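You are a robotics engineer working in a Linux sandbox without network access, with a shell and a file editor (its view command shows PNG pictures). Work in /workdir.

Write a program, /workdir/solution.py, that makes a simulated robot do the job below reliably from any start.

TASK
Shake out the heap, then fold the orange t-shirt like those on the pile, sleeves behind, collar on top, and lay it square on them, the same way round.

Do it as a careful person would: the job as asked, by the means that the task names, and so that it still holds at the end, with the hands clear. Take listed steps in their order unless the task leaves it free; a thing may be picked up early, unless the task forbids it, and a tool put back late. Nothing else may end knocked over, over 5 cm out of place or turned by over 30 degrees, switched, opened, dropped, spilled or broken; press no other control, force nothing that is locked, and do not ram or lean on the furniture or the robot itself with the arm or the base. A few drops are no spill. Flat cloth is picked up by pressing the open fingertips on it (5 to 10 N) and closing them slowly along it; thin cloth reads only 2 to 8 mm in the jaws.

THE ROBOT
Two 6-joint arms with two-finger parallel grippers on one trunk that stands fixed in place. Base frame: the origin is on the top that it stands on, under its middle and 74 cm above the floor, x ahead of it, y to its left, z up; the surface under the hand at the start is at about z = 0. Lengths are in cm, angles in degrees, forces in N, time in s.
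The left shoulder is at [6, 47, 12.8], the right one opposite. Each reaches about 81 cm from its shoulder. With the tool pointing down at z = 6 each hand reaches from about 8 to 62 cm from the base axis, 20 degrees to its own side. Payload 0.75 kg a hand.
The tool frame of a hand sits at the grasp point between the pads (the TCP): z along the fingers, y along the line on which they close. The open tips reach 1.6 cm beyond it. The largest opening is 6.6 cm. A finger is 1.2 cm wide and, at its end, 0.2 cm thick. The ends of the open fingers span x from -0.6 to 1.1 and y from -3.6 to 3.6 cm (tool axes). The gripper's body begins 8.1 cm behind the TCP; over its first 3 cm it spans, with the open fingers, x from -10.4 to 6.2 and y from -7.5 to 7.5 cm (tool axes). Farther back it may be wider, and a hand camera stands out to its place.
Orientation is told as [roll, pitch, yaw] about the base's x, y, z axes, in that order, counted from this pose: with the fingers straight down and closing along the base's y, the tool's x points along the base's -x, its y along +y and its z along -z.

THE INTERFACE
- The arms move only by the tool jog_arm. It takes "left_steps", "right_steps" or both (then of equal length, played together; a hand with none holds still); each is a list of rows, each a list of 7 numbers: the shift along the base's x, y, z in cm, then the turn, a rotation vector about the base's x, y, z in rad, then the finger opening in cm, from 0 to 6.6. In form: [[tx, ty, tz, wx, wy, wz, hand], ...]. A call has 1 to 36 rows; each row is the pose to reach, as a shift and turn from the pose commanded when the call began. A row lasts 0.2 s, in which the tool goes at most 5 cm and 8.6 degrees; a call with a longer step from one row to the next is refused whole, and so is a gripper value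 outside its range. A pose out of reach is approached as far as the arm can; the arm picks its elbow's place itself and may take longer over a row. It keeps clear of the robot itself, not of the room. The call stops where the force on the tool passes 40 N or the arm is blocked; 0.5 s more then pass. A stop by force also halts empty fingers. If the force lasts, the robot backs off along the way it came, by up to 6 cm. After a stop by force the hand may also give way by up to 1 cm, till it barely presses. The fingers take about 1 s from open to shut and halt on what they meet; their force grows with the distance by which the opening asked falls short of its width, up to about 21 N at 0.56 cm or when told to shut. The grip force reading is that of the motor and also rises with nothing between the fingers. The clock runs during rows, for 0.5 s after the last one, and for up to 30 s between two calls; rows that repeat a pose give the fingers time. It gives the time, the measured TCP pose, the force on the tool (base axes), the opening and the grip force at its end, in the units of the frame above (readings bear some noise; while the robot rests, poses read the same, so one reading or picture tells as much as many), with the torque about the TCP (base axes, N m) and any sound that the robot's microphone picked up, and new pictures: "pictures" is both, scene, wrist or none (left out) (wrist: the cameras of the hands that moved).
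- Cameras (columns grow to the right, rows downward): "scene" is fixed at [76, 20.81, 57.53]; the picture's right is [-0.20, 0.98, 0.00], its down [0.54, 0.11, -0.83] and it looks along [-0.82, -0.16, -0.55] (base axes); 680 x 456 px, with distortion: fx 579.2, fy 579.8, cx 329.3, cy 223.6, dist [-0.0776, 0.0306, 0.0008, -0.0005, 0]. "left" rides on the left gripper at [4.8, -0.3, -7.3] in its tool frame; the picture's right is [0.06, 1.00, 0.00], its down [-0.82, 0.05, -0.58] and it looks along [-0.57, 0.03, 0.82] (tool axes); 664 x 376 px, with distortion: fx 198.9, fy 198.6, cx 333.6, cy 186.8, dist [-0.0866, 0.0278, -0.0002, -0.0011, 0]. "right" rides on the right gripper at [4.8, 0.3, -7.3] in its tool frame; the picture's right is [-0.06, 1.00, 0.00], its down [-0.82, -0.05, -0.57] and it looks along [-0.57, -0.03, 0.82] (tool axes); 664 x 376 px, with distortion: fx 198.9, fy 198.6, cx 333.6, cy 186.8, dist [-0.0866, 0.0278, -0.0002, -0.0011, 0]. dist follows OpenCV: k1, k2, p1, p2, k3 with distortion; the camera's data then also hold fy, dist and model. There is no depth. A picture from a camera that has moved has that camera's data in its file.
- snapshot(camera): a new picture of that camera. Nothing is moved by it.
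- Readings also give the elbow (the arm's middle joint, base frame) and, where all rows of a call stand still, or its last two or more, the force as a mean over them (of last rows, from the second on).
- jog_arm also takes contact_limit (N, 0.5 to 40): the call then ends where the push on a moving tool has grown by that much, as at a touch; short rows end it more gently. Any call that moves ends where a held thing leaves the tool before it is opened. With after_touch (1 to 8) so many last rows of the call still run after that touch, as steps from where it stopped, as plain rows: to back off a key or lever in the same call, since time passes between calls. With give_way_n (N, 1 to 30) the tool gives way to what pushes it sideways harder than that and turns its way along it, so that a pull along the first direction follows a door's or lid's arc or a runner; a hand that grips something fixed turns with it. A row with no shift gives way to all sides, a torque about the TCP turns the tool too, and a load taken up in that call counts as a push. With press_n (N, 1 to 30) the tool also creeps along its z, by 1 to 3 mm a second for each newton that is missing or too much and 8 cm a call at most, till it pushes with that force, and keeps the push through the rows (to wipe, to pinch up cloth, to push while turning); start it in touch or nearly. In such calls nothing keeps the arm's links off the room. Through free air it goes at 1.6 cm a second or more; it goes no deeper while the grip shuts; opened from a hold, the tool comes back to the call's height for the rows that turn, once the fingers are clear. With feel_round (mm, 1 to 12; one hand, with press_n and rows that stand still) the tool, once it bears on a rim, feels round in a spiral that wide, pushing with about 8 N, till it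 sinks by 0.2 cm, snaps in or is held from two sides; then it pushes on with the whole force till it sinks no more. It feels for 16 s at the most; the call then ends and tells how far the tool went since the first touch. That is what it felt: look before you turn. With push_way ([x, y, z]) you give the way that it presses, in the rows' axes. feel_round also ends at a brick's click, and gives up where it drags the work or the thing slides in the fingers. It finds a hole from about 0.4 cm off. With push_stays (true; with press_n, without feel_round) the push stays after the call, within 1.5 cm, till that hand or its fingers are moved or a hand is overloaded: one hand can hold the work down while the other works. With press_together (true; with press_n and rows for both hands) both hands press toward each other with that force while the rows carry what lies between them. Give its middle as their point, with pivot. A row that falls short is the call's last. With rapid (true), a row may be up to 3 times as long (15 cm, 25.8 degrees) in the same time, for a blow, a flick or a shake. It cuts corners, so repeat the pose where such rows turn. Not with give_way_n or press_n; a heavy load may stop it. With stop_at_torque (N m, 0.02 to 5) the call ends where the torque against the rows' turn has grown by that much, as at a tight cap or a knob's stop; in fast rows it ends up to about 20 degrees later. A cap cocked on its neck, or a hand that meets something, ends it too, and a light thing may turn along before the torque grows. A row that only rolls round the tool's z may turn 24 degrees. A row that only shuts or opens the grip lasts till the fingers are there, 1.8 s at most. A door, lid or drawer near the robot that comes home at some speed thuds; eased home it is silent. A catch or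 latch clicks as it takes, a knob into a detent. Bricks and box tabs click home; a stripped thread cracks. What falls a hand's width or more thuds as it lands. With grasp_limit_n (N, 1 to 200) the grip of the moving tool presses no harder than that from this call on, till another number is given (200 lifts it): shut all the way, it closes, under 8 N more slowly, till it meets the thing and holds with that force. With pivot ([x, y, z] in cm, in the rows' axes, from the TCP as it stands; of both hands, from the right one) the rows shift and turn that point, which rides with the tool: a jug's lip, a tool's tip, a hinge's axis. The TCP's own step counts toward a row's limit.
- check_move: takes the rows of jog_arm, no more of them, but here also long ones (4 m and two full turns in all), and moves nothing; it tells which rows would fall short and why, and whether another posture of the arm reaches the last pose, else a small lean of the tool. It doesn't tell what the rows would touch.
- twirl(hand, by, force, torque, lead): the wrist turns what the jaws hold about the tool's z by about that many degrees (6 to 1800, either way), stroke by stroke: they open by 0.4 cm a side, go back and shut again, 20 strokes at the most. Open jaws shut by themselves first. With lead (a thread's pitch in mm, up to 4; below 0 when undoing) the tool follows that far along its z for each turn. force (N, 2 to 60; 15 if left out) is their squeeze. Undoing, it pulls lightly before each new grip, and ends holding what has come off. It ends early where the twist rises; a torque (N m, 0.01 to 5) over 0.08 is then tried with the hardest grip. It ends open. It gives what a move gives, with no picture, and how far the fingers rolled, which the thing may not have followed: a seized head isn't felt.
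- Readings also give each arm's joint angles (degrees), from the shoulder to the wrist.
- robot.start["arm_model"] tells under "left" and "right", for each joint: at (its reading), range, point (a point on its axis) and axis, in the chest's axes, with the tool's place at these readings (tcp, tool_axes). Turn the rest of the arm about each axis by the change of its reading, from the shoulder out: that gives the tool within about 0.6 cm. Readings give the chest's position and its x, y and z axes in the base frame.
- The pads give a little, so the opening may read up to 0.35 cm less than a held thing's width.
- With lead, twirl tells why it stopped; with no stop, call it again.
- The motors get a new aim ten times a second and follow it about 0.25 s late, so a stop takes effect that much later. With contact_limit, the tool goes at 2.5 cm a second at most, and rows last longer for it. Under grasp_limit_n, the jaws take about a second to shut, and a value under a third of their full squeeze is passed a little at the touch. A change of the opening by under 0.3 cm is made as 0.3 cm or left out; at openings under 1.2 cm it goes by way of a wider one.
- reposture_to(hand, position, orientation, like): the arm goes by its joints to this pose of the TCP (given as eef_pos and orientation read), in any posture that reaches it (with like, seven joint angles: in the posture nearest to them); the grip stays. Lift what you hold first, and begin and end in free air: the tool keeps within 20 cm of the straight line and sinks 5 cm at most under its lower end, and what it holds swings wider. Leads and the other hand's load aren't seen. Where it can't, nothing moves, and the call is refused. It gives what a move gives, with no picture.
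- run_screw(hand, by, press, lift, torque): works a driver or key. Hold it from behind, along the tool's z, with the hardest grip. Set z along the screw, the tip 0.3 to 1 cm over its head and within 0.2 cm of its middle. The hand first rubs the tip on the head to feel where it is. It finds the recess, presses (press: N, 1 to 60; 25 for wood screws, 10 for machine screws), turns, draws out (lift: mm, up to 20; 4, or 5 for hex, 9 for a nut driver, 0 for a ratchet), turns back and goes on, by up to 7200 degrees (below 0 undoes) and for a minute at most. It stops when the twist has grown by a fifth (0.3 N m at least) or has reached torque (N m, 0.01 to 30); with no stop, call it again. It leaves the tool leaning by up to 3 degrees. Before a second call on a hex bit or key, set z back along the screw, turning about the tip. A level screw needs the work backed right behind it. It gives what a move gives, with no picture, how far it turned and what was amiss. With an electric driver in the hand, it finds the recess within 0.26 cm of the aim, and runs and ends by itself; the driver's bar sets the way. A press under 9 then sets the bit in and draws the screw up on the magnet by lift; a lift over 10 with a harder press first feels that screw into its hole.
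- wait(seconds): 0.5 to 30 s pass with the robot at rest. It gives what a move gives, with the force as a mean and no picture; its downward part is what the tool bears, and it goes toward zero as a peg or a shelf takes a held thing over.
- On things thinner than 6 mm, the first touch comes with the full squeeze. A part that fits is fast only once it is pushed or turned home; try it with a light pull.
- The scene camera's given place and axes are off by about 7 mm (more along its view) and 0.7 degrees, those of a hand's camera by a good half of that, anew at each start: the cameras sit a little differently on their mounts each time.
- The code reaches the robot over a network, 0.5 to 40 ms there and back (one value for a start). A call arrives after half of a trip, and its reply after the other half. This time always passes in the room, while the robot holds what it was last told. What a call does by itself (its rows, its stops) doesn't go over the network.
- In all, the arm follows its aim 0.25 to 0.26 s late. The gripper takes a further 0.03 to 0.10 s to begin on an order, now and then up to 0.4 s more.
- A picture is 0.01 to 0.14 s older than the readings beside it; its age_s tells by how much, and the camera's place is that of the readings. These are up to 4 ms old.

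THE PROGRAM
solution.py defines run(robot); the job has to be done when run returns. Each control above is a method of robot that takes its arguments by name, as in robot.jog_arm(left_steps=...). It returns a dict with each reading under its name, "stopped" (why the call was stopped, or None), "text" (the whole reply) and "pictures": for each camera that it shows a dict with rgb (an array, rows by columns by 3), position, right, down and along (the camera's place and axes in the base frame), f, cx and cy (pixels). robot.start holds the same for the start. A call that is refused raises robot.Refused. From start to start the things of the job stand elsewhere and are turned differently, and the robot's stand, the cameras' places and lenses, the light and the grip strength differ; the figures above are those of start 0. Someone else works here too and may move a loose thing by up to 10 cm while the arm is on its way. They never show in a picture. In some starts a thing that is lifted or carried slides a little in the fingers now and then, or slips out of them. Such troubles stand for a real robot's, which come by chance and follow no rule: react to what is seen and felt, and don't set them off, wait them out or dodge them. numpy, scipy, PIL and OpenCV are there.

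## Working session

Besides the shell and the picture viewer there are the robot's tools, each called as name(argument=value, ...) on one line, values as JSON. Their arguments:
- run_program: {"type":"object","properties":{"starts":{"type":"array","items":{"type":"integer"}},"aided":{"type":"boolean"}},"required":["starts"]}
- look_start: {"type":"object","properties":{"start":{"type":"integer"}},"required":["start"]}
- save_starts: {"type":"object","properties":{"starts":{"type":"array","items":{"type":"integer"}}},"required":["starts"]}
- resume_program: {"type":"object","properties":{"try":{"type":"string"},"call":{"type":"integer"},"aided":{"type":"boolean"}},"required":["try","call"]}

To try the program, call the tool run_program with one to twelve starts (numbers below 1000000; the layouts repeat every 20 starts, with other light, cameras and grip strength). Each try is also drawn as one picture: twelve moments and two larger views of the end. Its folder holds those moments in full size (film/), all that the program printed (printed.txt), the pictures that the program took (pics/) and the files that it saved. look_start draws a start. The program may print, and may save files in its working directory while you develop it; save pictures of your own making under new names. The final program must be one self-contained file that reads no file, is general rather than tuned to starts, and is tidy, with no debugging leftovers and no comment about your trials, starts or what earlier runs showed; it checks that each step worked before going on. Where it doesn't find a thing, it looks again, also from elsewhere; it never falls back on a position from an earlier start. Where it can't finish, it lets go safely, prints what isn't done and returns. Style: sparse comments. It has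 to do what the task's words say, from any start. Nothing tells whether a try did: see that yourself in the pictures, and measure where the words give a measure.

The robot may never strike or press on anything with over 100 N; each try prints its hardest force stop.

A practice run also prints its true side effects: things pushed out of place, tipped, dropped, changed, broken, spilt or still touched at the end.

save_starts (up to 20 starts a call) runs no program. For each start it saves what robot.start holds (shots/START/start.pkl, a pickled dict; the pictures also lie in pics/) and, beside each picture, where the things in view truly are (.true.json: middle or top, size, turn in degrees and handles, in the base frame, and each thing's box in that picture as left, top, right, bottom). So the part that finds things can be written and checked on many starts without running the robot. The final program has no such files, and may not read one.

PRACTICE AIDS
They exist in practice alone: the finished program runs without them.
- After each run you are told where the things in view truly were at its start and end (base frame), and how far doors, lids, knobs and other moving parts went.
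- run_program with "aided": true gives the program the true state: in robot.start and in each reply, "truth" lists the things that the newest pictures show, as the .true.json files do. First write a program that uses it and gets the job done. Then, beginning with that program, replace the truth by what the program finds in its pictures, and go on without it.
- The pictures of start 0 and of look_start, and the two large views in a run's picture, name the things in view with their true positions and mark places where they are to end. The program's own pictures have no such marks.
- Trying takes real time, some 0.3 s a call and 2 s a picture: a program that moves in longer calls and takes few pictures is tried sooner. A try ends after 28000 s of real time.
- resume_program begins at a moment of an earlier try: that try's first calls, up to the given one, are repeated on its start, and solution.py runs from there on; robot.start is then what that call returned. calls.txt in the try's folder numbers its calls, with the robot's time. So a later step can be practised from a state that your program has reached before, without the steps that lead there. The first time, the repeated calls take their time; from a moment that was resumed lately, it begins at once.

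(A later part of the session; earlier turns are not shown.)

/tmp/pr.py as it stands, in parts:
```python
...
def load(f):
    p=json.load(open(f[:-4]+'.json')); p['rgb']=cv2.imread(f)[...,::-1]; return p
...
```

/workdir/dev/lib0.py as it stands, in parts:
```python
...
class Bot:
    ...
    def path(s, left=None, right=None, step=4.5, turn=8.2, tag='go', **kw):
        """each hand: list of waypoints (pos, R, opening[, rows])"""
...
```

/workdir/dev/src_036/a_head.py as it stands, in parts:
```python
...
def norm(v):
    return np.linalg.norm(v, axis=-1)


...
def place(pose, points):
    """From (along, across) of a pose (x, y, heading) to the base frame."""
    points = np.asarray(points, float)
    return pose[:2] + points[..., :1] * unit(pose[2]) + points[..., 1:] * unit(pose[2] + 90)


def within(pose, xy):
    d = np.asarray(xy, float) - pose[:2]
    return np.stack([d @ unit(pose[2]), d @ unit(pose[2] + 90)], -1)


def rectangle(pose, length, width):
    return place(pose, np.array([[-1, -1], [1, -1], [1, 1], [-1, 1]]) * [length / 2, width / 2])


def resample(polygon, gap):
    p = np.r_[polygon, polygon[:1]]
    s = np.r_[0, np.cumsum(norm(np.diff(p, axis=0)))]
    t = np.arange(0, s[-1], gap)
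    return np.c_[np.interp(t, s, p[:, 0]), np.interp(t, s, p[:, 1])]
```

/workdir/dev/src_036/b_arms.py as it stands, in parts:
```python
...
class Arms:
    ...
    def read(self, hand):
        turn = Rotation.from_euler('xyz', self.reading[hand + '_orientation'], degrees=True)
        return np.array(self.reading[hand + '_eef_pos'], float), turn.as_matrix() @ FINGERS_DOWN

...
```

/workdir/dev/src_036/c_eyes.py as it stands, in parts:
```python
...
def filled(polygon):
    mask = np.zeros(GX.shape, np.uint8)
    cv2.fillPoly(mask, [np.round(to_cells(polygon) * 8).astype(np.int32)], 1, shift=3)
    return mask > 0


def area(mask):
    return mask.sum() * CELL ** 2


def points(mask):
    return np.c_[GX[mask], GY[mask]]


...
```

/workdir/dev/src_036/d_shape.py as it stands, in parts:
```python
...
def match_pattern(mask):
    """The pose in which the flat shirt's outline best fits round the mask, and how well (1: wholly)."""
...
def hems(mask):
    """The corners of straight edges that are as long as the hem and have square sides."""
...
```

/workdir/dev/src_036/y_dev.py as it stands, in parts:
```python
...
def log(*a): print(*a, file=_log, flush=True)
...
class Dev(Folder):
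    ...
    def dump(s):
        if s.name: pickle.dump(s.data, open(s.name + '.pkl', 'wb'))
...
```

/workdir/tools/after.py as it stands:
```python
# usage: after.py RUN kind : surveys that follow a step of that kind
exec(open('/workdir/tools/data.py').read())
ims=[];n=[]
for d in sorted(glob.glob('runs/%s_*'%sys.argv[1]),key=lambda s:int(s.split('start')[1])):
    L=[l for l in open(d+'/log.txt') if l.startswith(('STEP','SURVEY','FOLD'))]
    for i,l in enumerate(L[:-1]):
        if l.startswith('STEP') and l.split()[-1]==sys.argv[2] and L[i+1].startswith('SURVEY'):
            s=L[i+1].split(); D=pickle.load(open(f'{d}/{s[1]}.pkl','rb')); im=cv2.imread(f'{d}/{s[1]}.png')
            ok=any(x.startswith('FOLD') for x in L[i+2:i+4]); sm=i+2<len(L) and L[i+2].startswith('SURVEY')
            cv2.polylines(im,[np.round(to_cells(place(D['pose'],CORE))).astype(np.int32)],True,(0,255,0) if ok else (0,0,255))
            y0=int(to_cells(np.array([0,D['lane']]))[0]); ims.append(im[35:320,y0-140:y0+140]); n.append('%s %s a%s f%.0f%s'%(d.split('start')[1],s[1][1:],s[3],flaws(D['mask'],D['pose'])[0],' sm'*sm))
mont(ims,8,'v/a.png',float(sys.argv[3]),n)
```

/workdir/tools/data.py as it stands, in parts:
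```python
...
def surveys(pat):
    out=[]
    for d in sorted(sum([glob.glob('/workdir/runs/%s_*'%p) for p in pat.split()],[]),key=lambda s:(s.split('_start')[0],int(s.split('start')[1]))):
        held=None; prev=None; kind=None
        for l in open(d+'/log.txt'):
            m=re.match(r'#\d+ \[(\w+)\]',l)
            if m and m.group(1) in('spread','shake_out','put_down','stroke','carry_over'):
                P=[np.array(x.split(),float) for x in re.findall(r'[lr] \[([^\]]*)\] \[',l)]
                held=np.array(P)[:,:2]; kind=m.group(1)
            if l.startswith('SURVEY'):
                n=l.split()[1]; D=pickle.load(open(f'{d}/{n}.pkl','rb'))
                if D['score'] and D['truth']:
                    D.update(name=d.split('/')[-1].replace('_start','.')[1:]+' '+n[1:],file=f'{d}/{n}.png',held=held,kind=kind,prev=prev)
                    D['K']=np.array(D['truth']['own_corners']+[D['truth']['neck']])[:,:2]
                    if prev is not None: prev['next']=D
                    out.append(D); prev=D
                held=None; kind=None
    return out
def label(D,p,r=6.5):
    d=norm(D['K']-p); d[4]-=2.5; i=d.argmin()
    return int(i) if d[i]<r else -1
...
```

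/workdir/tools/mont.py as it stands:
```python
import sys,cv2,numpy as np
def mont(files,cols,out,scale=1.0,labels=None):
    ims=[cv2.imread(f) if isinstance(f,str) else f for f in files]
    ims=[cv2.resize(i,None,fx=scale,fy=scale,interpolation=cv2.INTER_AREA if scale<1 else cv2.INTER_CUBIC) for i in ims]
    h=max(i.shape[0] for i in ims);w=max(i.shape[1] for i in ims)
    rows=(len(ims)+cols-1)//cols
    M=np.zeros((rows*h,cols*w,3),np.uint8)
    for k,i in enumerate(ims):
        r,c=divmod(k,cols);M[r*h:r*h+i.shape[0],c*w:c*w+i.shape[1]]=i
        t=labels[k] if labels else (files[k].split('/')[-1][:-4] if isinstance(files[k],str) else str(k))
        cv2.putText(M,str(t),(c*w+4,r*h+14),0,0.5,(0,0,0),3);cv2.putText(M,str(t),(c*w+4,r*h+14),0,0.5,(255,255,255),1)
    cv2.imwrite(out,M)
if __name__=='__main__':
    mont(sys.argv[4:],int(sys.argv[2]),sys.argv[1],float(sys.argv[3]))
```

View /workdir/v/a.png

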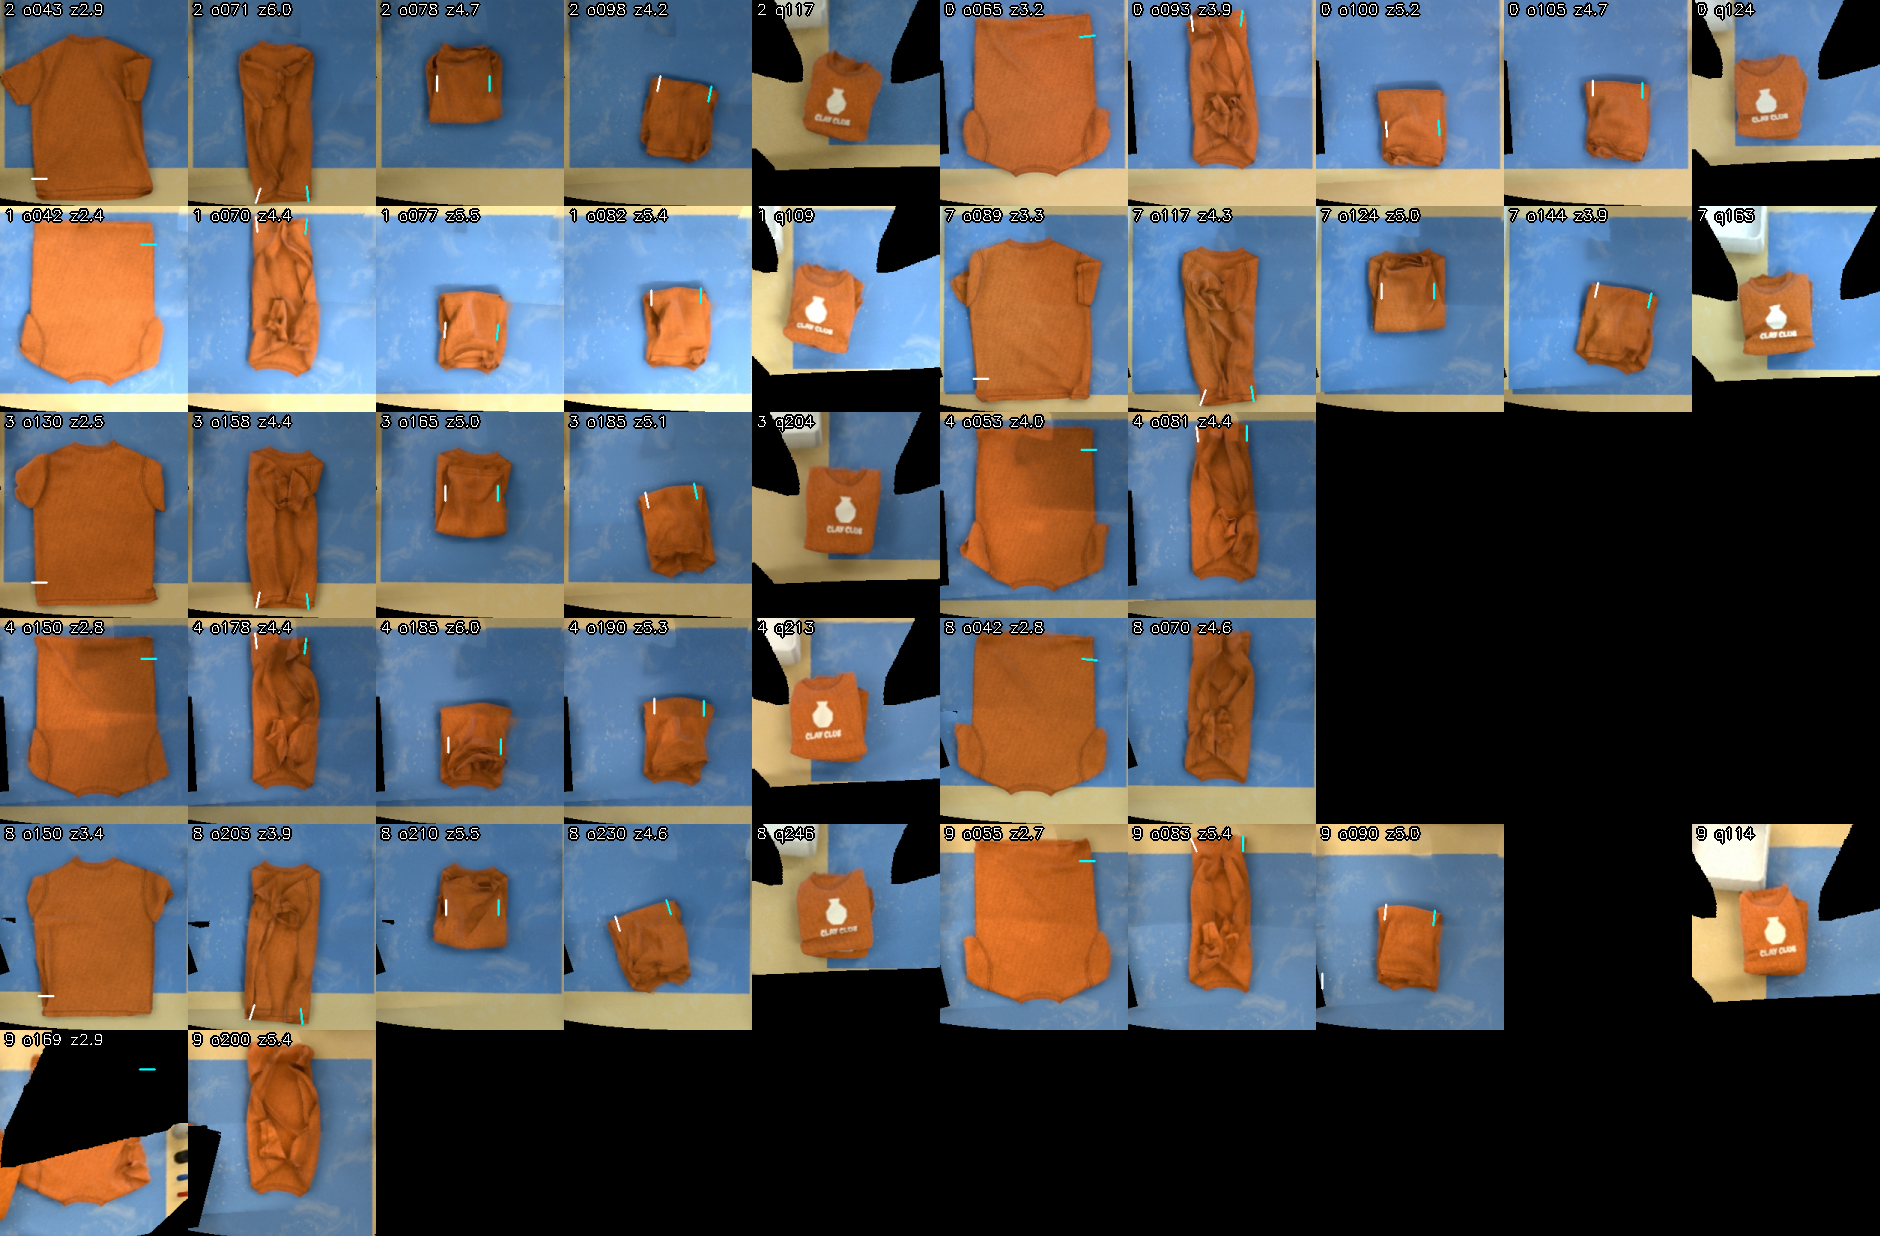

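```bash
cd /workdir && grep -h 'LAID' runs/036_start4/log.txt | cut -c1-900; for k in 4 9 2; do echo == $k; grep -B11 'LAID' runs/036_start$k/log.txt | grep -E '^#|PILE' | tail -9 | cut -c1-210; grep -B30 LAID runs/036_start$k/log.txt | grep PILE | tail -1; done; cat runs/036_start2/printed.txt | tail -20
```

```text
LAID None {'name': 'orange t-shirt', 'centre': [30.0, 19.8, 5.7], 'corners': [[43.0, 12.4, 4.3], [40.8, 29.0, 1.9], [21.4, 29.6, 5.7], [21.2, 9.3, 5.6]], 'top_z': 8.2, 'own_corners': [[36.4, 23.3, 4.9], [34.1, 15.0, 5.4], [37.2, 13.9, 4.3], [32.3, 22.3, 5.2]], 'lies_open': 0.29, 'neck': [42.7, 21.0, 3.4]}
== 4
#205 [set_down] t=590.7 r=3352 n=16 l [38.8 -0.6  2.4] [ -1 -28 -91] F[ 1 -1  3] w3.97 | r [ 38.  -16.4   2.5] [ -1 -27  96] F[1 1 2] w3.95
#206 [pinch] t=594.6 r=3381 n=8 l [38.6 -0.9  2.1] [ -2 -28 -90] F[-3  4  7] w1.52 | r [ 37.9 -15.6   1.6] [ -1 -28  96] F[-1 -1  8] w1.61
#207 [pinch] t=596.0 r=3393 n=2 l [38.5 -0.4  2.6] [ -3 -26 -90] F[-1  1 -3] w0.8 | r [ 37.7 -16.1   3.3] [  0 -26  95] F[ 5  2 -3] w1.04
#208 [lay_on_pile] t=598.6 r=3408 n=10 l [30.6 -0.6 29.8] [  1 -32 -90] F[ 1 -1 -3] w0.78 | r [ 29.9 -15.3  29.8] [ -4 -31  85] F[ 1  1 -2] w1.03
#209 [lay_on_pile] t=601.9 r=3426 n=14 l [44.9 25.7 29.9] [ -2 -39 -88] F[-6  1 -4] w0.78 | r [43.6 10.1 28.9] [-22 -64  98] F[0 0 2] w1.03
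#210 [lay_on_pile] t=606.3 r=3452 n=19 l [21.3 27.   6.7] [  1 -28 -91] F[ 5 -1  5] w0.87 | r [22.4 10.7  6.1] [ -4 -29  88] F[5 4 8] w1.16
#211 [let_go] t=608.6 r=3468 n=7 l [21.4 29.8 17.8] [ -1 -28 -90] F[ 0  0 -2] w3.04 | r [20.2  8.6 15.4] [ -3 -26  88] F[ 0  2 -3] w3.06
#212 [misfit] t=611.6 r=3471 n=12 l [21.4 29.8 18. ] [ -1 -28 -90] F[ 1 -1 -4] w3.04 | r [ 28.6 -39.6  30. ] [-4  0 22] F[ 0 -1 -2] w3.06
#213 [look] t=614.7 r=3475 n=13 l [23.2 17.9 36.3] [ 1 -4  1] F[-2  5 -6] w6.59
PILE [29.9 18.4 -3.1] [22.6 18.3  3.6] true ([30.3, 17.9, 3.1], -5.0)
== 9
#106 [pinch] t=310.3 r=1803 n=8 l [39.9 -2.5  2.7] [ -5 -32 -88] F[ 0 -1  3] w1.52 | r [ 38.1 -15.7   2.4] [ -3 -30  88] F[-1 -1  4] w1.64
#107 [pinch] t=313.5 r=1832 n=8 l [40.2 -3.1  2.6] [ -4 -33 -88] F[-5  7  7] w0.98 | r [ 38.3 -15.4   2.5] [ -3 -30  88] F[-4 -4  8] w1.64
#108 [pinch] t=314.9 r=1847 n=2 l [39.8 -3.1  3.5] [ -6 -32 -88] F[ 2 -2 -3] w0.74 | r [ 38.1 -15.5   4. ] [ -2 -29  87] F[ 1  0 -4] w1.16
#109 [lay_on_pile] t=317.5 r=1874 n=10 l [29.6 -2.8 30.6] [ -4 -37 -82] F[ 0  0 -4] w0.72 | r [ 29.8 -14.2  29.8] [ -5 -34  88] F[ 0  2 -4] w1.04
#110 [lay_on_pile] t=321.3 r=1909 n=16 l [43.4 24.8 31.4] [ -3 -44 -79] F[-5  1 -4] w0.72 | r [43.2 11.6 28.6] [-29 -62 102] F[-5 -8 -3] w1.04
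#111 [lay_on_pile] t=325.7 r=1963 n=19 l [20.5 24.3  7.4] [ -2 -33 -79] F[ 5 -2  4] w0.76 | r [21.  11.1  6.3] [ -3 -30  90] F[4 5 4] w1.04
#112 [let_go] t=328.0 r=1990 n=7 l [19.7 26.4 18.3] [ -4 -33 -79] F[ 1  0 -3] w2.96 | r [19.8  9.  16.6] [ -2 -28  91] F[ 0  0 -2] w3.04
#113 [misfit] t=331.4 r=1994 n=14 l [19.7 26.4 18.5] [ -3 -33 -79] F[ 1  0 -3] w2.96 | r [ 28.7 -44.8  29.6] [-2 -2 23] F[-2  0 -4] w3.04
#114 [look] t=334.4 r=1999 n=12 l [21.  17.2 37.5] [-3  1  2] F[-3  4 -5] w6.6
PILE [28.3 17.9  0.4] [22.4 18.2  3.6] true ([29.1, 17.2, 3.1], -1.0)
== 2
#109 [set_down] t=324.4 r=1898 n=18 l [41.3 -2.5  3.7] [ -6 -32 -96] F[0 1 2] w3.99 | r [ 37.6 -18.9   3.8] [  3 -31  76] F[1 1 2] w4.12
#110 [pinch] t=333.1 r=1994 n=8 l [41.2 -3.5  2.8] [ -6 -33 -95] F[0 1 9] w1.72 | r [ 37.7 -17.9   2.4] [  3 -32  76] F[-3 -3  8] w1.16
#111 [pinch] t=334.6 r=2010 n=2 l [40.8 -3.   3.5] [ -8 -31 -95] F[ 1 -2 -2] w0.73 | r [ 37.2 -18.2   3.9] [  4 -30  75] F[ 0  0 -4] w0.82
#112 [lay_on_pile] t=337.2 r=2034 n=10 l [31.8 -2.2 29.1] [ -5 -36 -91] F[ 2 -2 -2] w0.69 | r [ 28.7 -16.7  29.3] [  2 -35  75] F[ 1  0 -3] w0.82
#113 [lay_on_pile] t=340.3 r=2055 n=13 l [47.  21.8 30.6] [ -3 -45 -95] F[-7  1 -3] w0.69 | r [44.   5.2 28.2] [ -1 -51  72] F[-5 -8 -3] w0.82
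#114 [lay_on_pile] t=344.5 r=2095 n=18 l [25.  25.6  7.3] [ -4 -33 -92] F[ 5 -2  2] w0.73 | r [22.  10.1  7.1] [  1 -29  72] F[1 2 3] w0.82
#115 [let_go] t=346.7 r=2116 n=7 l [24.9 27.9 18.9] [ -4 -34 -93] F[ 0  0 -3] w3.0 | r [20.9  7.9 16.9] [  3 -26  73] F[ 0  0 -3] w3.04
#116 [misfit] t=349.8 r=2119 n=13 l [24.9 27.9 19. ] [ -4 -34 -93] F[ 2 -1 -2] w3.0 | r [ 27.5 -39.6  30. ] [ 3  0 20] F[-1  0 -4] w3.04
#117 [look] t=353.2 r=2124 n=14 l [23.9 16.7 37. ] [-4  4  0] F[-3  4 -6] w6.37
PILE [ 31.1  16.6 -12.4] [21.9 18.3  3.9] true ([31.5, 16.2, 3.1], -13.0)
```

```bash
cd /workdir && python3 - <<'P'
import sys,cv2,glob
sys.path[:0]=['tools']
from mont import mont
ims=[];n=[]
for k in (2,0,1,7):
    ims.append(cv2.resize(cv2.imread(f'runs/036_start{k}/e_raw.png')[40:376,130:530],None,fx=1.2,fy=1.2)); n.append(f'{k} raw')
for k in (2,0,1,7):
    ims.append(cv2.resize(cv2.imread(f'runs/036_start{k}/e_side.png')[20:356,130:530],None,fx=1.2,fy=1.2)); n.append(f'{k} side')
mont(ims,4,'v/b.png',1,n)
P
```

```text
(no output)
```

View /workdir/v/b.png

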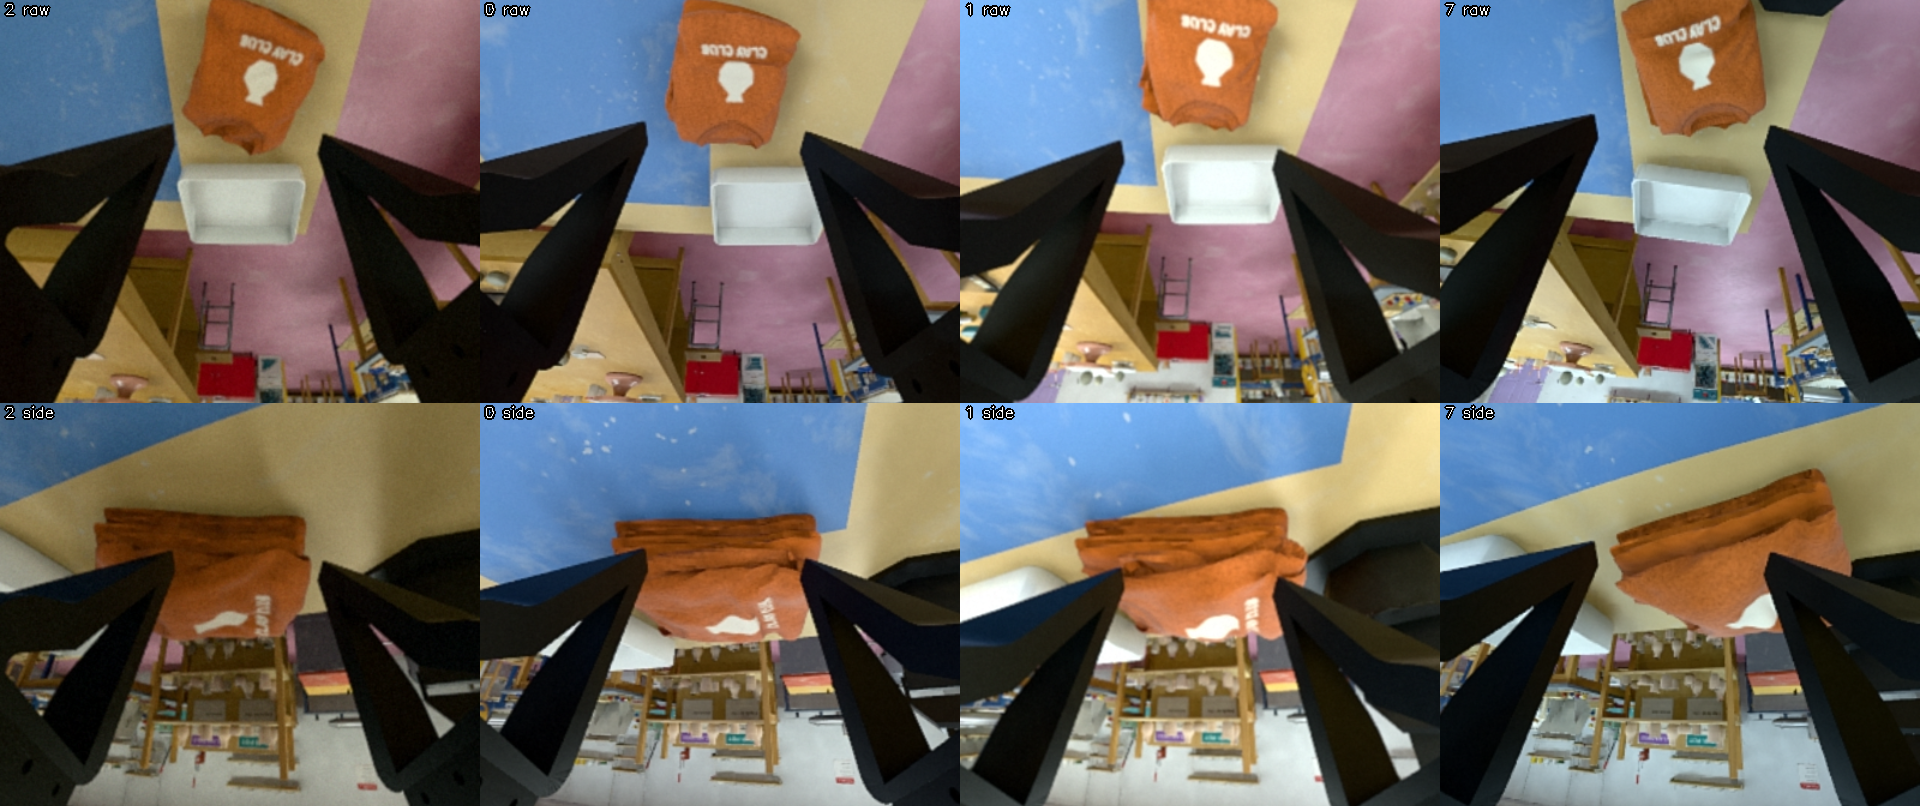

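```bash
cd /workdir && python3 tools/after.py 036 hem 0.85; for k in 0 1 2 3 4 6 7 8 9 12 13 16; do echo -n "$k: "; grep -E '^(STEP|TROUBLE|LAID)' runs/036_start$k/log.txt | awk '{printf "%s ", ($1=="STEP")?$3:$1}'; echo; done
```

```text
0: tip far far sleeves hem LAID 
1: tip far hem LAID 
2: tip far hem LAID 
3: tip far sleeves hem hem sleeves hem hem sleeves hem LAID TROUBLE TROUBLE TROUBLE TROUBLE 
4: tip far sleeves hem TROUBLE tip far sleeves sleeves hem LAID TROUBLE TROUBLE TROUBLE TROUBLE 
6: tip far hem TROUBLE tip far far far sleeves hem TROUBLE 
7: tip far sleeves hem hem sleeves hem LAID 
8: tip far hem TROUBLE tip far far far far hem LAID TROUBLE TROUBLE TROUBLE TROUBLE 
9: tip far sleeves hem LAID TROUBLE tip far hem TROUBLE 
12: tip far hem sleeves hem hem TROUBLE tip TROUBLE tip far hem TROUBLE 
13: tip far far sleeves hem hem far far far far tip far far far TROUBLE 
16: tip far hem hem sleeves hem hem sleeves hem hem sleeves hem hem sleeves TROUBLE 
```

View /workdir/v/a.png

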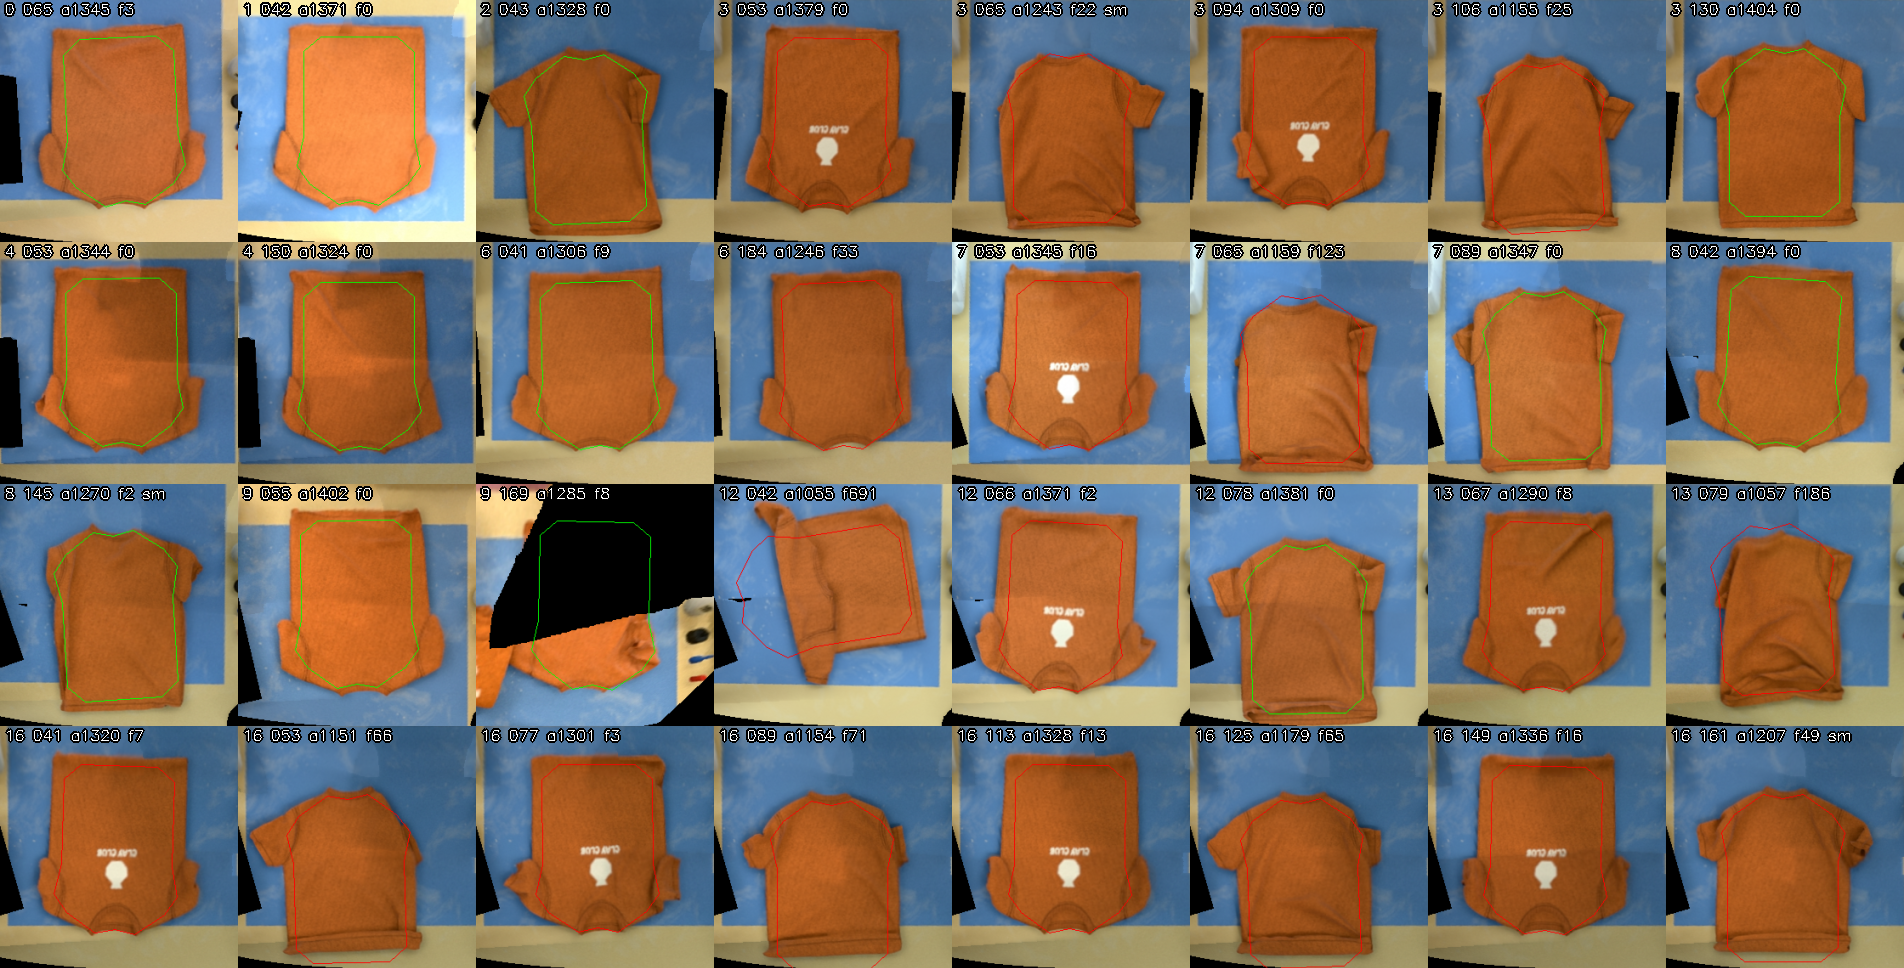

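```bash
cd /workdir && grep -h -A0 -E '^TROUBLE|REFUSED|  >' runs/036_start*/log.txt | cut -c1-170 | sed 's/[0-9]\+\(\.[0-9]*\)\?/N/g' | sort | uniq -c | sort -rn | head -30; grep -B6 -m3 "can't take" runs/036_start12/log.txt | cut -c1-330 | tail -12
```

```text
    131 --
     85       > left hand out of reach, approached as far as the arm can: row N (row N: the arm would meet the robot's body; short by N cm and N degrees)
     12       > stopped in row N (left hand): the force on the tool passed its limit at N N (the readings are from after the stop); the commanded pose is now the measured one
      8 TROUBLE Trouble('the pile could not be slid into place')
      7       > stopped in row N (left hand): the held thing left the tool; the commanded pose is now the measured one
      4 TROUBLE Trouble('the shirt does not lie square on the pile')
      4 TROUBLE Trouble('the shirt could not be spread out flat')
      4       > stopped in row N (right hand): the held thing left the tool; the commanded pose is now the measured one
      3       > left hand out of reach, approached as far as the arm can: row N (row N: the arm can't take that pose from this posture; short by N cm and N degrees)
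      2 TROUBLE Trouble('the shirt is out of reach')
      1 TROUBLE Trouble('the shirt is not folded neatly')
      1 TROUBLE Trouble('the folded shirt could not be turned')
      1 TROUBLE Trouble('stopped in row N (left hand): the force on the tool passed its limit at N N (the readings are from after the stop); the commanded pose is now the measur
      1 TROUBLE Trouble('a pose is out of reach')
      1 TROUBLE Slip('the jaws catch no cloth')
#144 [spread] t=414.9 r=2534 n=2 l [17.5  3.5 12.5] [ 3  8 11] F[ 1 -2 -4] w0.67 | r [ 36.  -11.5  12. ] [  1   0 147] F[ 0  2 -3] w0.31
#145 [spread] t=418.4 r=2563 n=15 l [30.8  1.6 45.8] [  2 -53 -87] F[-5  6 -9] w0.64 | r [ 30.8 -21.8  47. ] [ -5 -53  89] F[ 1  0 -2] w0.31
#146 [stretch] t=420.5 r=2581 n=8 l [31.1  2.1 45.2] [  1 -52 -87] F[ 6 -8  9] w0.64
#147 [spread] t=421.2 r=2586 n=1 l [30.6  1.6 45.2] [  8 -54 -89] F[ 6 -6  6] w0.64 | r [ 29.7 -21.9  46.8] [ -6 -55  91] F[5 2 5] w0.31
#148 [shake] t=423.9 r=2609 n=8 l [30.2  2.2 45.7] [  9 -55 -90] F[-4  5 -7] w0.64 | r [ 29.2 -22.2  46.8] [ -7 -55  92] F[-4 -2 -5] w0.31
#149 [spread] t=427.2 r=2639 n=36 l [56.4  1.1 43.8] [ 103  -73 -145] F[-2  2 -1] w0.53 | r [ 56.8 -21.1  44.6] [-38 -71 106] F[1 0 4] w0.31
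      > left hand out of reach, approached as far as the arm can: row 11 (row 11: the arm can't take that pose from this posture; short by 0.8 cm and 6.0 degrees)
#150 [spread] t=428.0 r=2646 n=26 l [56.6  1.1 43.9] [ 106  -73 -147] F[ 0 -2  2] w0.53 | r [ 57.3 -21.1  44.4] [-41 -72 108] F[-1  1  0] w0.31
      > left hand out of reach, approached as far as the arm can: row 1 (row 1: the arm can't take that pose from this posture; short by 0.7 cm and 5.0 degrees)
#151 [spread] t=428.7 r=2653 n=25 l [56.8  1.1 43.4] [ 105  -73 -145] F[-2  4 -1] w0.53 | r [ 57.5 -21.1  44.4] [-43 -72 109] F[2 1 3] w0.31
      > left hand out of reach, approached as far as the arm can: row 1 (row 1: the arm can't take that pose from this posture; short by 0.6 cm and 5.0 degrees)
```

```bash
cd /workdir && cat > /tmp/h1.py <<'P'
exec(open('/workdir/tools/data.py').read())
S=surveys('029 034 036')
for D in S:
    pose,score=match_pattern(D['mask']) if D['name'][:2]!='36' else (D['pose'],D['score'])
    D['pose'],D['score']=pose,score
    for a,b in hems(D['mask']):
        l=sorted([label(D,a.point),label(D,b.point)]); m=(a.point+b.point)/2
        d=norm(place(pose,[-21.8,0])-m)
        dh=-1 if D['held'] is None else min(norm(D['held']-a.point).min(),norm(D['held']-b.point).min())
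        if l!=[0,1] or d>8: print(D['name'],l,'score %.2f d %.1f held %.1f area %.0f'%(score,d,dh,area(D['mask'])),D['kind'])
print(len(S))
for D in S: D.pop('prev',None); D.pop('next',None)
pickle.dump(S,open('/tmp/S2.pkl','wb'))
P
python3 /tmp/h1.py
```

```text
29.6 051 [0, 1] score 0.40 d 39.5 held 1.8 area 1089 spread
34.11 157 [0, 1] score 0.43 d 38.9 held 2.9 area 1106 spread
36.3 082 [1, 2] score 0.54 d 21.3 held 1.2 area 959 spread
36.7 077 [1, 2] score 0.46 d 20.8 held 4.1 area 1003 spread
36.9 151 [-1, 1] score 0.53 d 22.5 held 2.1 area 978 spread
36.12 030 [1, 2] score 0.51 d 22.6 held 5.3 area 931 spread
36.12 030 [0, 3] score 0.51 d 20.8 held 2.7 area 931 spread
36.16 137 [0, 3] score 0.53 d 22.2 held 4.9 area 950 spread
418
```

```bash
cd /workdir && for k in 7 2 0 1; do echo == $k; grep -E '^(PILE|LAID)' runs/036_start$k/log.txt | cut -c1-130; done; grep -l "meet the robot" runs/036*/log.txt; python3 - <<'P'
import glob,json,pickle
exec(open('/workdir/tools/data.py').read())
for k in range(20):
    fs=glob.glob(f'/workdir/shots/{k}/*scene*.true.json')+glob.glob(f'/workdir/shots/{k}/pics/*scene*.true.json')
    if not fs: print(k,'none'); continue
    T=json.load(open(fs[0])); T=T if isinstance(T,list) else T.get('things',T)
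    P=[t for t in T if 'folded' in t['name']]
    t=max(P,key=lambda t:t['centre'][2]); pose=np.r_[t['centre'][:2],t['yaw']+90]
    print(k,pose.round(1),'clear %.1f'%norm(resample(rectangle(pose,22.9,18.9),.3)-[6,47]).min(),[ (np.array(p['centre'][:2])-pose[:2]).round(1).tolist()+[p['yaw']-t['yaw']] for p in P if p is not t])
P
```

```text
== 7
PILE [26.  34.1 18.2] [21.7 17.8  4. ] true ([26.7, 33.8, 3.1], 17.0)
PILE [25.9 34.2 17.6] [21.7 18.   3.9] true ([26.7, 33.8, 3.1], 17.0)
PILE [27.6 26.   3.8] [21.7 18.   3.9] true ([28.3, 25.4, 3.1], 4.0)
PILE [28.8 16.7 -1.8] [21.7 18.   3.9] true ([29.5, 16.1, 3.1], -1.0)
LAID (array([-0.8,  1.8]), np.float64(1.9043061769839618), Block(pose=array([28.3, 17.4,  4.6]), length=21.2668514251709, width=19
PILE [28.3 17.4  4.5] [21.3 19.2  5.9] true ([29.5, 16.1, 3.1], -1.0)
PILE [25.6 26.8 22.3] [21.3 19.2  5.9] true ([26.9, 25.6, 3.1], 16.0)
PILE [24.3 34.  19.2] [21.3 19.2  5.9] true ([25.7, 32.7, 3.0], 10.0)
== 2
PILE [ 34.5  35.1 -20.2] [21.7 18.2  4. ] true ([35.4, 35.0, 3.1], -20.0)
PILE [ 34.8  35.3 -20.1] [21.9 18.3  3.9] true ([35.4, 35.0, 3.1], -20.0)
PILE [ 33.2  26.4 -21.8] [21.9 18.3  3.9] true ([33.4, 25.8, 3.1], -21.0)
PILE [ 31.1  16.6 -12.4] [21.9 18.3  3.9] true ([31.5, 16.2, 3.1], -13.0)
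LAID (array([ 0.5, -0.5]), np.float64(0.5087685784809484), Block(pose=array([ 31.2,  16.5, -15.5]), length=22.137855529785156, wid
PILE [ 31.1  16.4 -15.6] [22.1 18.6  5.9] true ([31.5, 16.2, 3.1], -13.0)
PILE [ 33.5  25.5 -16.3] [22.1 18.6  5.9] true ([33.6, 25.2, 3.1], -15.0)
PILE [ 35.2  35.  -19.6] [22.1 18.6  5.9] true ([35.2, 34.7, 3.1], -18.0)
== 0
PILE [33.8 33.   4.2] [22.1 17.8  4. ] true ([34.8, 32.9, 3.1], 5.0)
PILE [34.  33.1  4.1] [22.3 18.1  3.7] true ([34.8, 32.9, 3.1], 5.0)
PILE [ 32.2  26.3 -11.2] [22.3 18.1  3.7] true ([32.7, 26.0, 3.1], -12.0)
PILE [30.8 19.3 -3.2] [22.3 18.1  3.7] true ([31.3, 19.3, 3.1], -3.0)
LAID (array([0.3, 0.3]), np.float64(0.7817833914798822), Block(pose=array([30.9, 18.9,  3.7]), length=21.989181518554688, width=18
PILE [31.1 19.1  0.3] [22.  18.9  5.7] true ([31.3, 19.3, 3.1], -3.0)
PILE [31.7 26.2  0. ] [22.  18.9  5.7] true ([31.8, 26.3, 3.1], -5.0)
PILE [32.7 32.9 -5. ] [22.  18.9  5.7] true ([33.0, 32.9, 3.1], -10.0)
== 1
PILE [ 29.   40.4 -13. ] [22.2 18.3  4. ] true ([29.5, 39.7, 3.1], -14.0)
PILE [ 29.2  40.4 -13.7] [22.3 18.4  3.7] true ([29.5, 39.7, 3.1], -14.0)
PILE [28.9 31.   0. ] [22.3 18.4  3.7] true ([29.5, 30.3, 3.1], 0.0)
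PILE [29.2 20.2 -3.8] [22.3 18.4  3.7] true ([29.9, 19.9, 3.1], -4.0)
PILE [ 32.8  31.7 -18.1] [22.3 18.4  3.7] true ([33.0, 30.8, 3.1], -18.0)
PILE [ 30.4  20.8 -15. ] [22.3 18.4  3.7] true ([30.9, 20.3, 3.1], -15.0)
LAID (array([0. , 0.2]), np.float64(0.24409030729634118), Block(pose=array([ 29.8,  20.9, -13. ]), length=21.416431427001953, widt
PILE [ 29.8  20.9 -13. ] [21.4 18.6  5.7] true ([30.9, 20.3, 3.1], -15.0)
PILE [29.1 30.9  7.6] [21.4 18.6  5.7] true ([30.1, 30.3, 3.1], 5.0)
PILE [28.5 40.6 -4.9] [21.4 18.6  5.7] true ([29.5, 39.5, 3.1], -8.0)
runs/036_start3/log.txt
runs/036_start4/log.txt
runs/036_start9/log.txt
0 [34.8 32.9  5. ] clear 17.6 [[0.2, -0.6, -3.0]]
1 [ 29.5  39.7 -14. ] clear 13.1 [[-0.4, -1.0, -2.0]]
2 [ 35.4  35.  -20. ] clear 20.3 [[-0.6, -0.4, -3.0]]
3 [32.7 32.8 -6. ] clear 16.7 [[-0.2, -1.4, -3.0]]
4 [29.6 30.7  3. ] clear 13.9 [[0.1, -0.7, -3.0]]
5 [32.6 45.7 11. ] clear 14.4 [[0.2, -0.2, -2.0]]
6 [31.6 38.4  5. ] clear 13.4 [[0.2, -0.6, -3.0]]
7 [26.7 33.8 17. ] clear 10.3 [[0.3, -0.4, -2.0]]
8 [32.2 26.  19. ] clear 20.1 [[0.3, -0.5, -3.0]]
9 [25.5 26.5 12. ] clear 15.1 [[0.2, -0.2, -2.0]]
10 [34.6 35.4  7. ] clear 16.5 [[0.2, -0.4, -3.0]]
11 [30.9 35.6  5. ] clear 13.0 [[0.2, -0.6, -3.0]]
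12 [31.8 26.6 22. ] clear 19.8 [[0.3, -0.8, -3.0]]
13 [ 32.5  44.8 -17. ] clear 14.5 [[-0.4, -0.7, -3.0]]
14 [30.5 36.8  2. ] clear 12.8 [[-0.1, -0.8, -3.0]]
15 [35.2 30.2 -2. ] clear 19.4 [[-0.2, -1.1, -2.0]]
16 [31.9 29.7 15. ] clear 16.7 [[0.3, -0.2, -3.0]]
17 [31.5 34.9 22. ] clear 13.8 [[0.2, -0.7, -3.0]]
18 [34.8 28.5 11. ] clear 19.5 [[0.2, -0.2, -2.0]]
19 [33.4 38.6  0. ] clear 16.0 [[-0.1, -0.9, -2.0]]
```

```bash
cd /workdir && cat > tools/laid.py <<'P'
# usage: laid.py RUN : true corners of the laid shirt in the true pile's frame
exec(open('/workdir/tools/data.py').read())
np.set_printoptions(precision=1,suppress=True,linewidth=200)
for d in sorted(glob.glob('/workdir/runs/%s_*'%sys.argv[1]),key=lambda s:int(s.split('start')[1])):
    P=None; pk=None
    for l in open(d+'/log.txt'):
        if l.startswith('PILE') and 'true (' in l:
            c,y=eval(l.split('true ')[1]); P=np.r_[c[:2],y]
        if l.startswith('SURVEY') and 'fill' in l: pk=l.split('] [')[1].split(']')[0]
        if l.startswith('LAID') and "{'name" in l:
            T=eval(l[l.index("{'name"):])
            q=within(P,np.array(T['corners'])[:,:2]); q=q[np.argsort(np.arctan2(q[:,1],q[:,0]))]
            print(d.split('start')[1].rjust(3),'packet',pk,'hd',P[2],'c',within(P,T['centre'][:2]),'neck',within(P,T['neck'][:2]),T['neck'][2],'corn',*q,'top',T['top_z'], l[5:l.index("{'name")][:60] if len(sys.argv)>2 else '')
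P
python3 tools/laid.py 036
cat > /tmp/m1.py <<'P'
exec(open('/workdir/tools/data.py').read())
def classes(f):
    im=cv2.imread(f)[...,::-1].astype(np.float32); hue,sat,val=cv2.split(cv2.cvtColor(im,cv2.COLOR_RGB2HSV))
    return (sat<.3)&(val>130)&((hue<100)|(sat<.12))
def turn_of(mark, model):
    a, b = (points(m) - points(m).mean(0) for m in (mark, model))
    tree = cKDTree(a)
    return min(range(-30, 31), key=lambda t: tree.query(place(np.array([0, 0, t]), b))[0].mean())
for k in (0,1,2,3,4,7,8,9):
    d=f'/workdir/runs/036_start{k}'; n=0
    for l in open(d+'/log.txt'):
        m=re.match(r'#(\d+)',l)
        if m: n=int(m.group(1))
        if l.startswith('PILE'): P=np.array(l.split('[')[1].split(']')[0].split(),float); nq=n
        if l.startswith('LAID'):
            mid=filled(rectangle(P,19,15)); a=classes(f'{d}/q{n:03d}.png')&mid; b=classes(f'{d}/q{nq:03d}.png')&mid
            print(k,area(a).round(),area(b).round(),turn_of(a,b),within(P,points(a).mean(0)).round(1),within(P,points(b).mean(0)).round(1)); break
P
python3 /tmp/m1.py
```

```text
  0 packet 21.3 17.  hd -3.0 c [-0.9  0.2] neck [10.3  2.7] 4.3 corn [-9.1 -7.6] [11.3 -6.1] [8.9 9.6] [-10.2   7.9] top 8.1 
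  1 packet 21.9 17.3 hd -15.0 c [-2.9  0.1] neck [9.2 2.1] 4.3 corn [-11.4  -8.6] [ 9.6 -4.8] [7.7 9.9] [-11.2   7.7] top 8.6 
  2 packet 21.1 18.9 hd -13.0 c [-1.5 -0.2] neck [10.2 -0.4] 5.2 corn [-10.5  -8.7] [ 7.9 -9.3] [8.3 8.2] [-10.1   7.7] top 9.0 
  3 packet 23.8 17.8 hd -6.0 c [-0.6 -0.2] neck [12.1 -0. ] 3.6 corn [-10.2  -9.3] [12.  -9.7] [10.6  9.5] [-10.8   8.5] top 7.8 
  4 packet 23.  18.4 hd -5.0 c [-0.5  1.9] neck [12.1  4.2] 3.4 corn [-8.3 -9.4] [13.1 -4.4] [ 9.5 12. ] [-9.9 10.9] top 8.2 
  7 packet 22.2 19.5 hd -1.0 c [-2.1  1.1] neck [8.9 2.8] 4.3 corn [-9.8 -9.1] [10. -7.] [ 6.6 11.3] [-11.9   9. ] top 8.5 
  8 packet 22.1 19.2 hd -2.0 c [-0.   0.6] neck [11.8  1.9] 3.7 corn [-8.  -9.1] [13.  -5.8] [ 9.  11.1] [-10.5   8.5] top 8.2 
  9 packet 22.4 17.  hd -1.0 c [-1.2  0.8] neck [11.5  2.6] 4.3 corn [-9.3 -7.3] [13. -3.] [10.3  9.2] [-11.1   7.3] top 8.6 
0 33.0 32.0 12 [-2.1  0.6] [-4.3  0.1]
1 36.0 34.0 0 [-2.7  1.4] [-4.2  0.2]
2 27.0 24.0 0 [-2.3  0.7] [-3.6 -0. ]
3 29.0 24.0 5 [-0.4 -1.7] [-3.8 -0. ]
4 29.0 24.0 1 [0.2 2.8] [-3.6 -0. ]
7 38.0 36.0 1 [-2.8  0.6] [-4.4  0. ]
8 32.0 28.0 11 [0.4 0.4] [-4.2 -0.1]
9 30.0 23.0 0 [-0.2 -0.4] [-3.8  0.1]
```

```bash
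cd /workdir && for k in 0 1 2 3 4 6 7 8 12; do echo "== $k $(grep PLACES runs/036_start$k/log.txt | cut -c8-22)"; awk '/^SURVEY/{if(f||g){print $0}; last=$0; f=0} /\[slide_packet\]/{if(!f&&!g){print last; g=1}; f=1} /^(TROUBLE|LAID)/{g=0}' runs/036_start$k/log.txt | sed 's/SURVEY//; s/area//; s/up 0//' | cut -c1-75; done
```

```text
== 0 [42.2  2.3  0.3
 o100  333  [28.8 -1.7  3. ] [20.7 17.7] fill 0.91 (0.24, 5.2)
 o105  327  [30.7 -6.3  1.2] [21.3 17. ] fill 0.91 (0.23, 4.7)
== 1 [37.3  2.5 -0.1
 o077  346  [29.7 -0.3 -5.5] [21.2 18.5] fill 0.88 (0.24, 5.5)
 o082  335  [30.3 -5.2  2.3] [21.9 17.3] fill 0.88 (0.23, 5.4)
== 2 [42.4 -7.6  0.1
 o078  373  [40.8 -2.3 -1. ] [20.7 20.2] fill 0.89 (0.26, 4.7)
 o083  371  [31.6 -8.1  1.2] [20.9 19.9] fill 0.89 (0.26, 4.7)
 o088  374  [31.1 -8.9 -8.2] [20.7 20.2] fill 0.89 (0.26, 4.4)
 o093  362  [ 30.4  -9.1 -23.6] [21.1 19. ] fill 0.90 (0.25, 4.2)
 o098  363  [31.  -9.5 -9.9] [21.1 18.9] fill 0.91 (0.25, 4.2)
== 3 [41.8 -7.8 -0.3
 o165  411  [41.4 -4.6 -5.3] [23.1 19.6] fill 0.91 (0.29, 5.0)
 o170  413  [31.8 -8.2 -5.1] [23.5 19.7] fill 0.89 (0.28, 4.9)
 o175  409  [30.6 -9.2  5.6] [19.7 22.3] fill 0.93 (0.28, 4.1)
 o180  372  [ 30.8 -10.   31. ] [23.7 17.7] fill 0.89 (0.26, 5.4)
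 o185  387  [31.3 -9.5 10.8] [23.8 17.8] fill 0.92 (0.27, 5.1)
== 4 [37.2 -2.5  0.1
 o185  368  [29.  -4.  -2.1] [22.8 18.5] fill 0.87 (0.26, 6.0)
 o190  355  [30.4 -7.7 -4.4] [23.  18.4] fill 0.84 (0.25, 5.3)
== 6 [42.1 -2.8 -0.3
 o076  360  [29.2 -2.2  4.8] [21.4 19.2] fill 0.87 (0.26, 4.8)
 o081  359  [30.7 -6.4 -4.3] [21.4 19.3] fill 0.87 (0.25, 4.6)
 o086  364  [30.6 -6.4 -4.8] [21.3 19.6] fill 0.87 (0.26, 4.4)
 o091  364  [30.7 -6.4 -5. ] [21.4 19.7] fill 0.87 (0.26, 4.5)
 o096  364  [30.6 -6.5 -4.7] [21.3 19.7] fill 0.87 (0.26, 4.3)
 o101  364  [30.6 -6.4 -5.2] [21.3 19.7] fill 0.87 (0.26, 4.4)
 o106  363  [30.6 -6.5 -4.9] [21.3 19.6] fill 0.87 (0.26, 4.5)
 o111  364  [30.6 -6.5 -4.8] [21.4 19.7] fill 0.86 (0.26, 4.7)
== 7 [37.  -7.3 -0.2
 o124  396  [40.4 -3.3  3.7] [21.3 20.2] fill 0.92 (0.28, 5.0)
 o129  396  [31.7 -8.4  0.9] [21.8 19.9] fill 0.91 (0.28, 4.7)
 o134  397  [30.2 -8.4 -9.6] [20.3 21.3] fill 0.92 (0.28, 4.5)
 o139  390  [ 29.9  -8.8 -22.2] [22.3 19.5] fill 0.90 (0.27, 3.9)
 o144  392  [30.2 -8.9 -9.7] [22.2 19.5] fill 0.91 (0.27, 3.9)
== 8 [42.4 -7.5 -0.4
 o210  378  [ 40.9 -10.9  -6. ] [22.1 19.1] fill 0.90 (0.27, 5.5)
 o215  383  [31.9 -9.2 -4.9] [22.5 19.1] fill 0.89 (0.27, 5.3)
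 o220  382  [30.6 -9.6  7.3] [19.6 22. ] fill 0.88 (0.27, 5.1)
 o225  375  [29.9 -9.4 36.5] [22.1 19. ] fill 0.90 (0.26, 4.9)
 o230  380  [29.8 -8.6 15.2] [22.1 19.2] fill 0.89 (0.26, 4.6)
== 12 [41.9 -8.1 -0.8
 o122  336  [ 38.6 -10.6  -0.9] [20.4 18.1] fill 0.91 (0.24, 5.5)
 o127  331  [30.8 -9.2 12.4] [18.4 20.1] fill 0.90 (0.24, 4.9)
```

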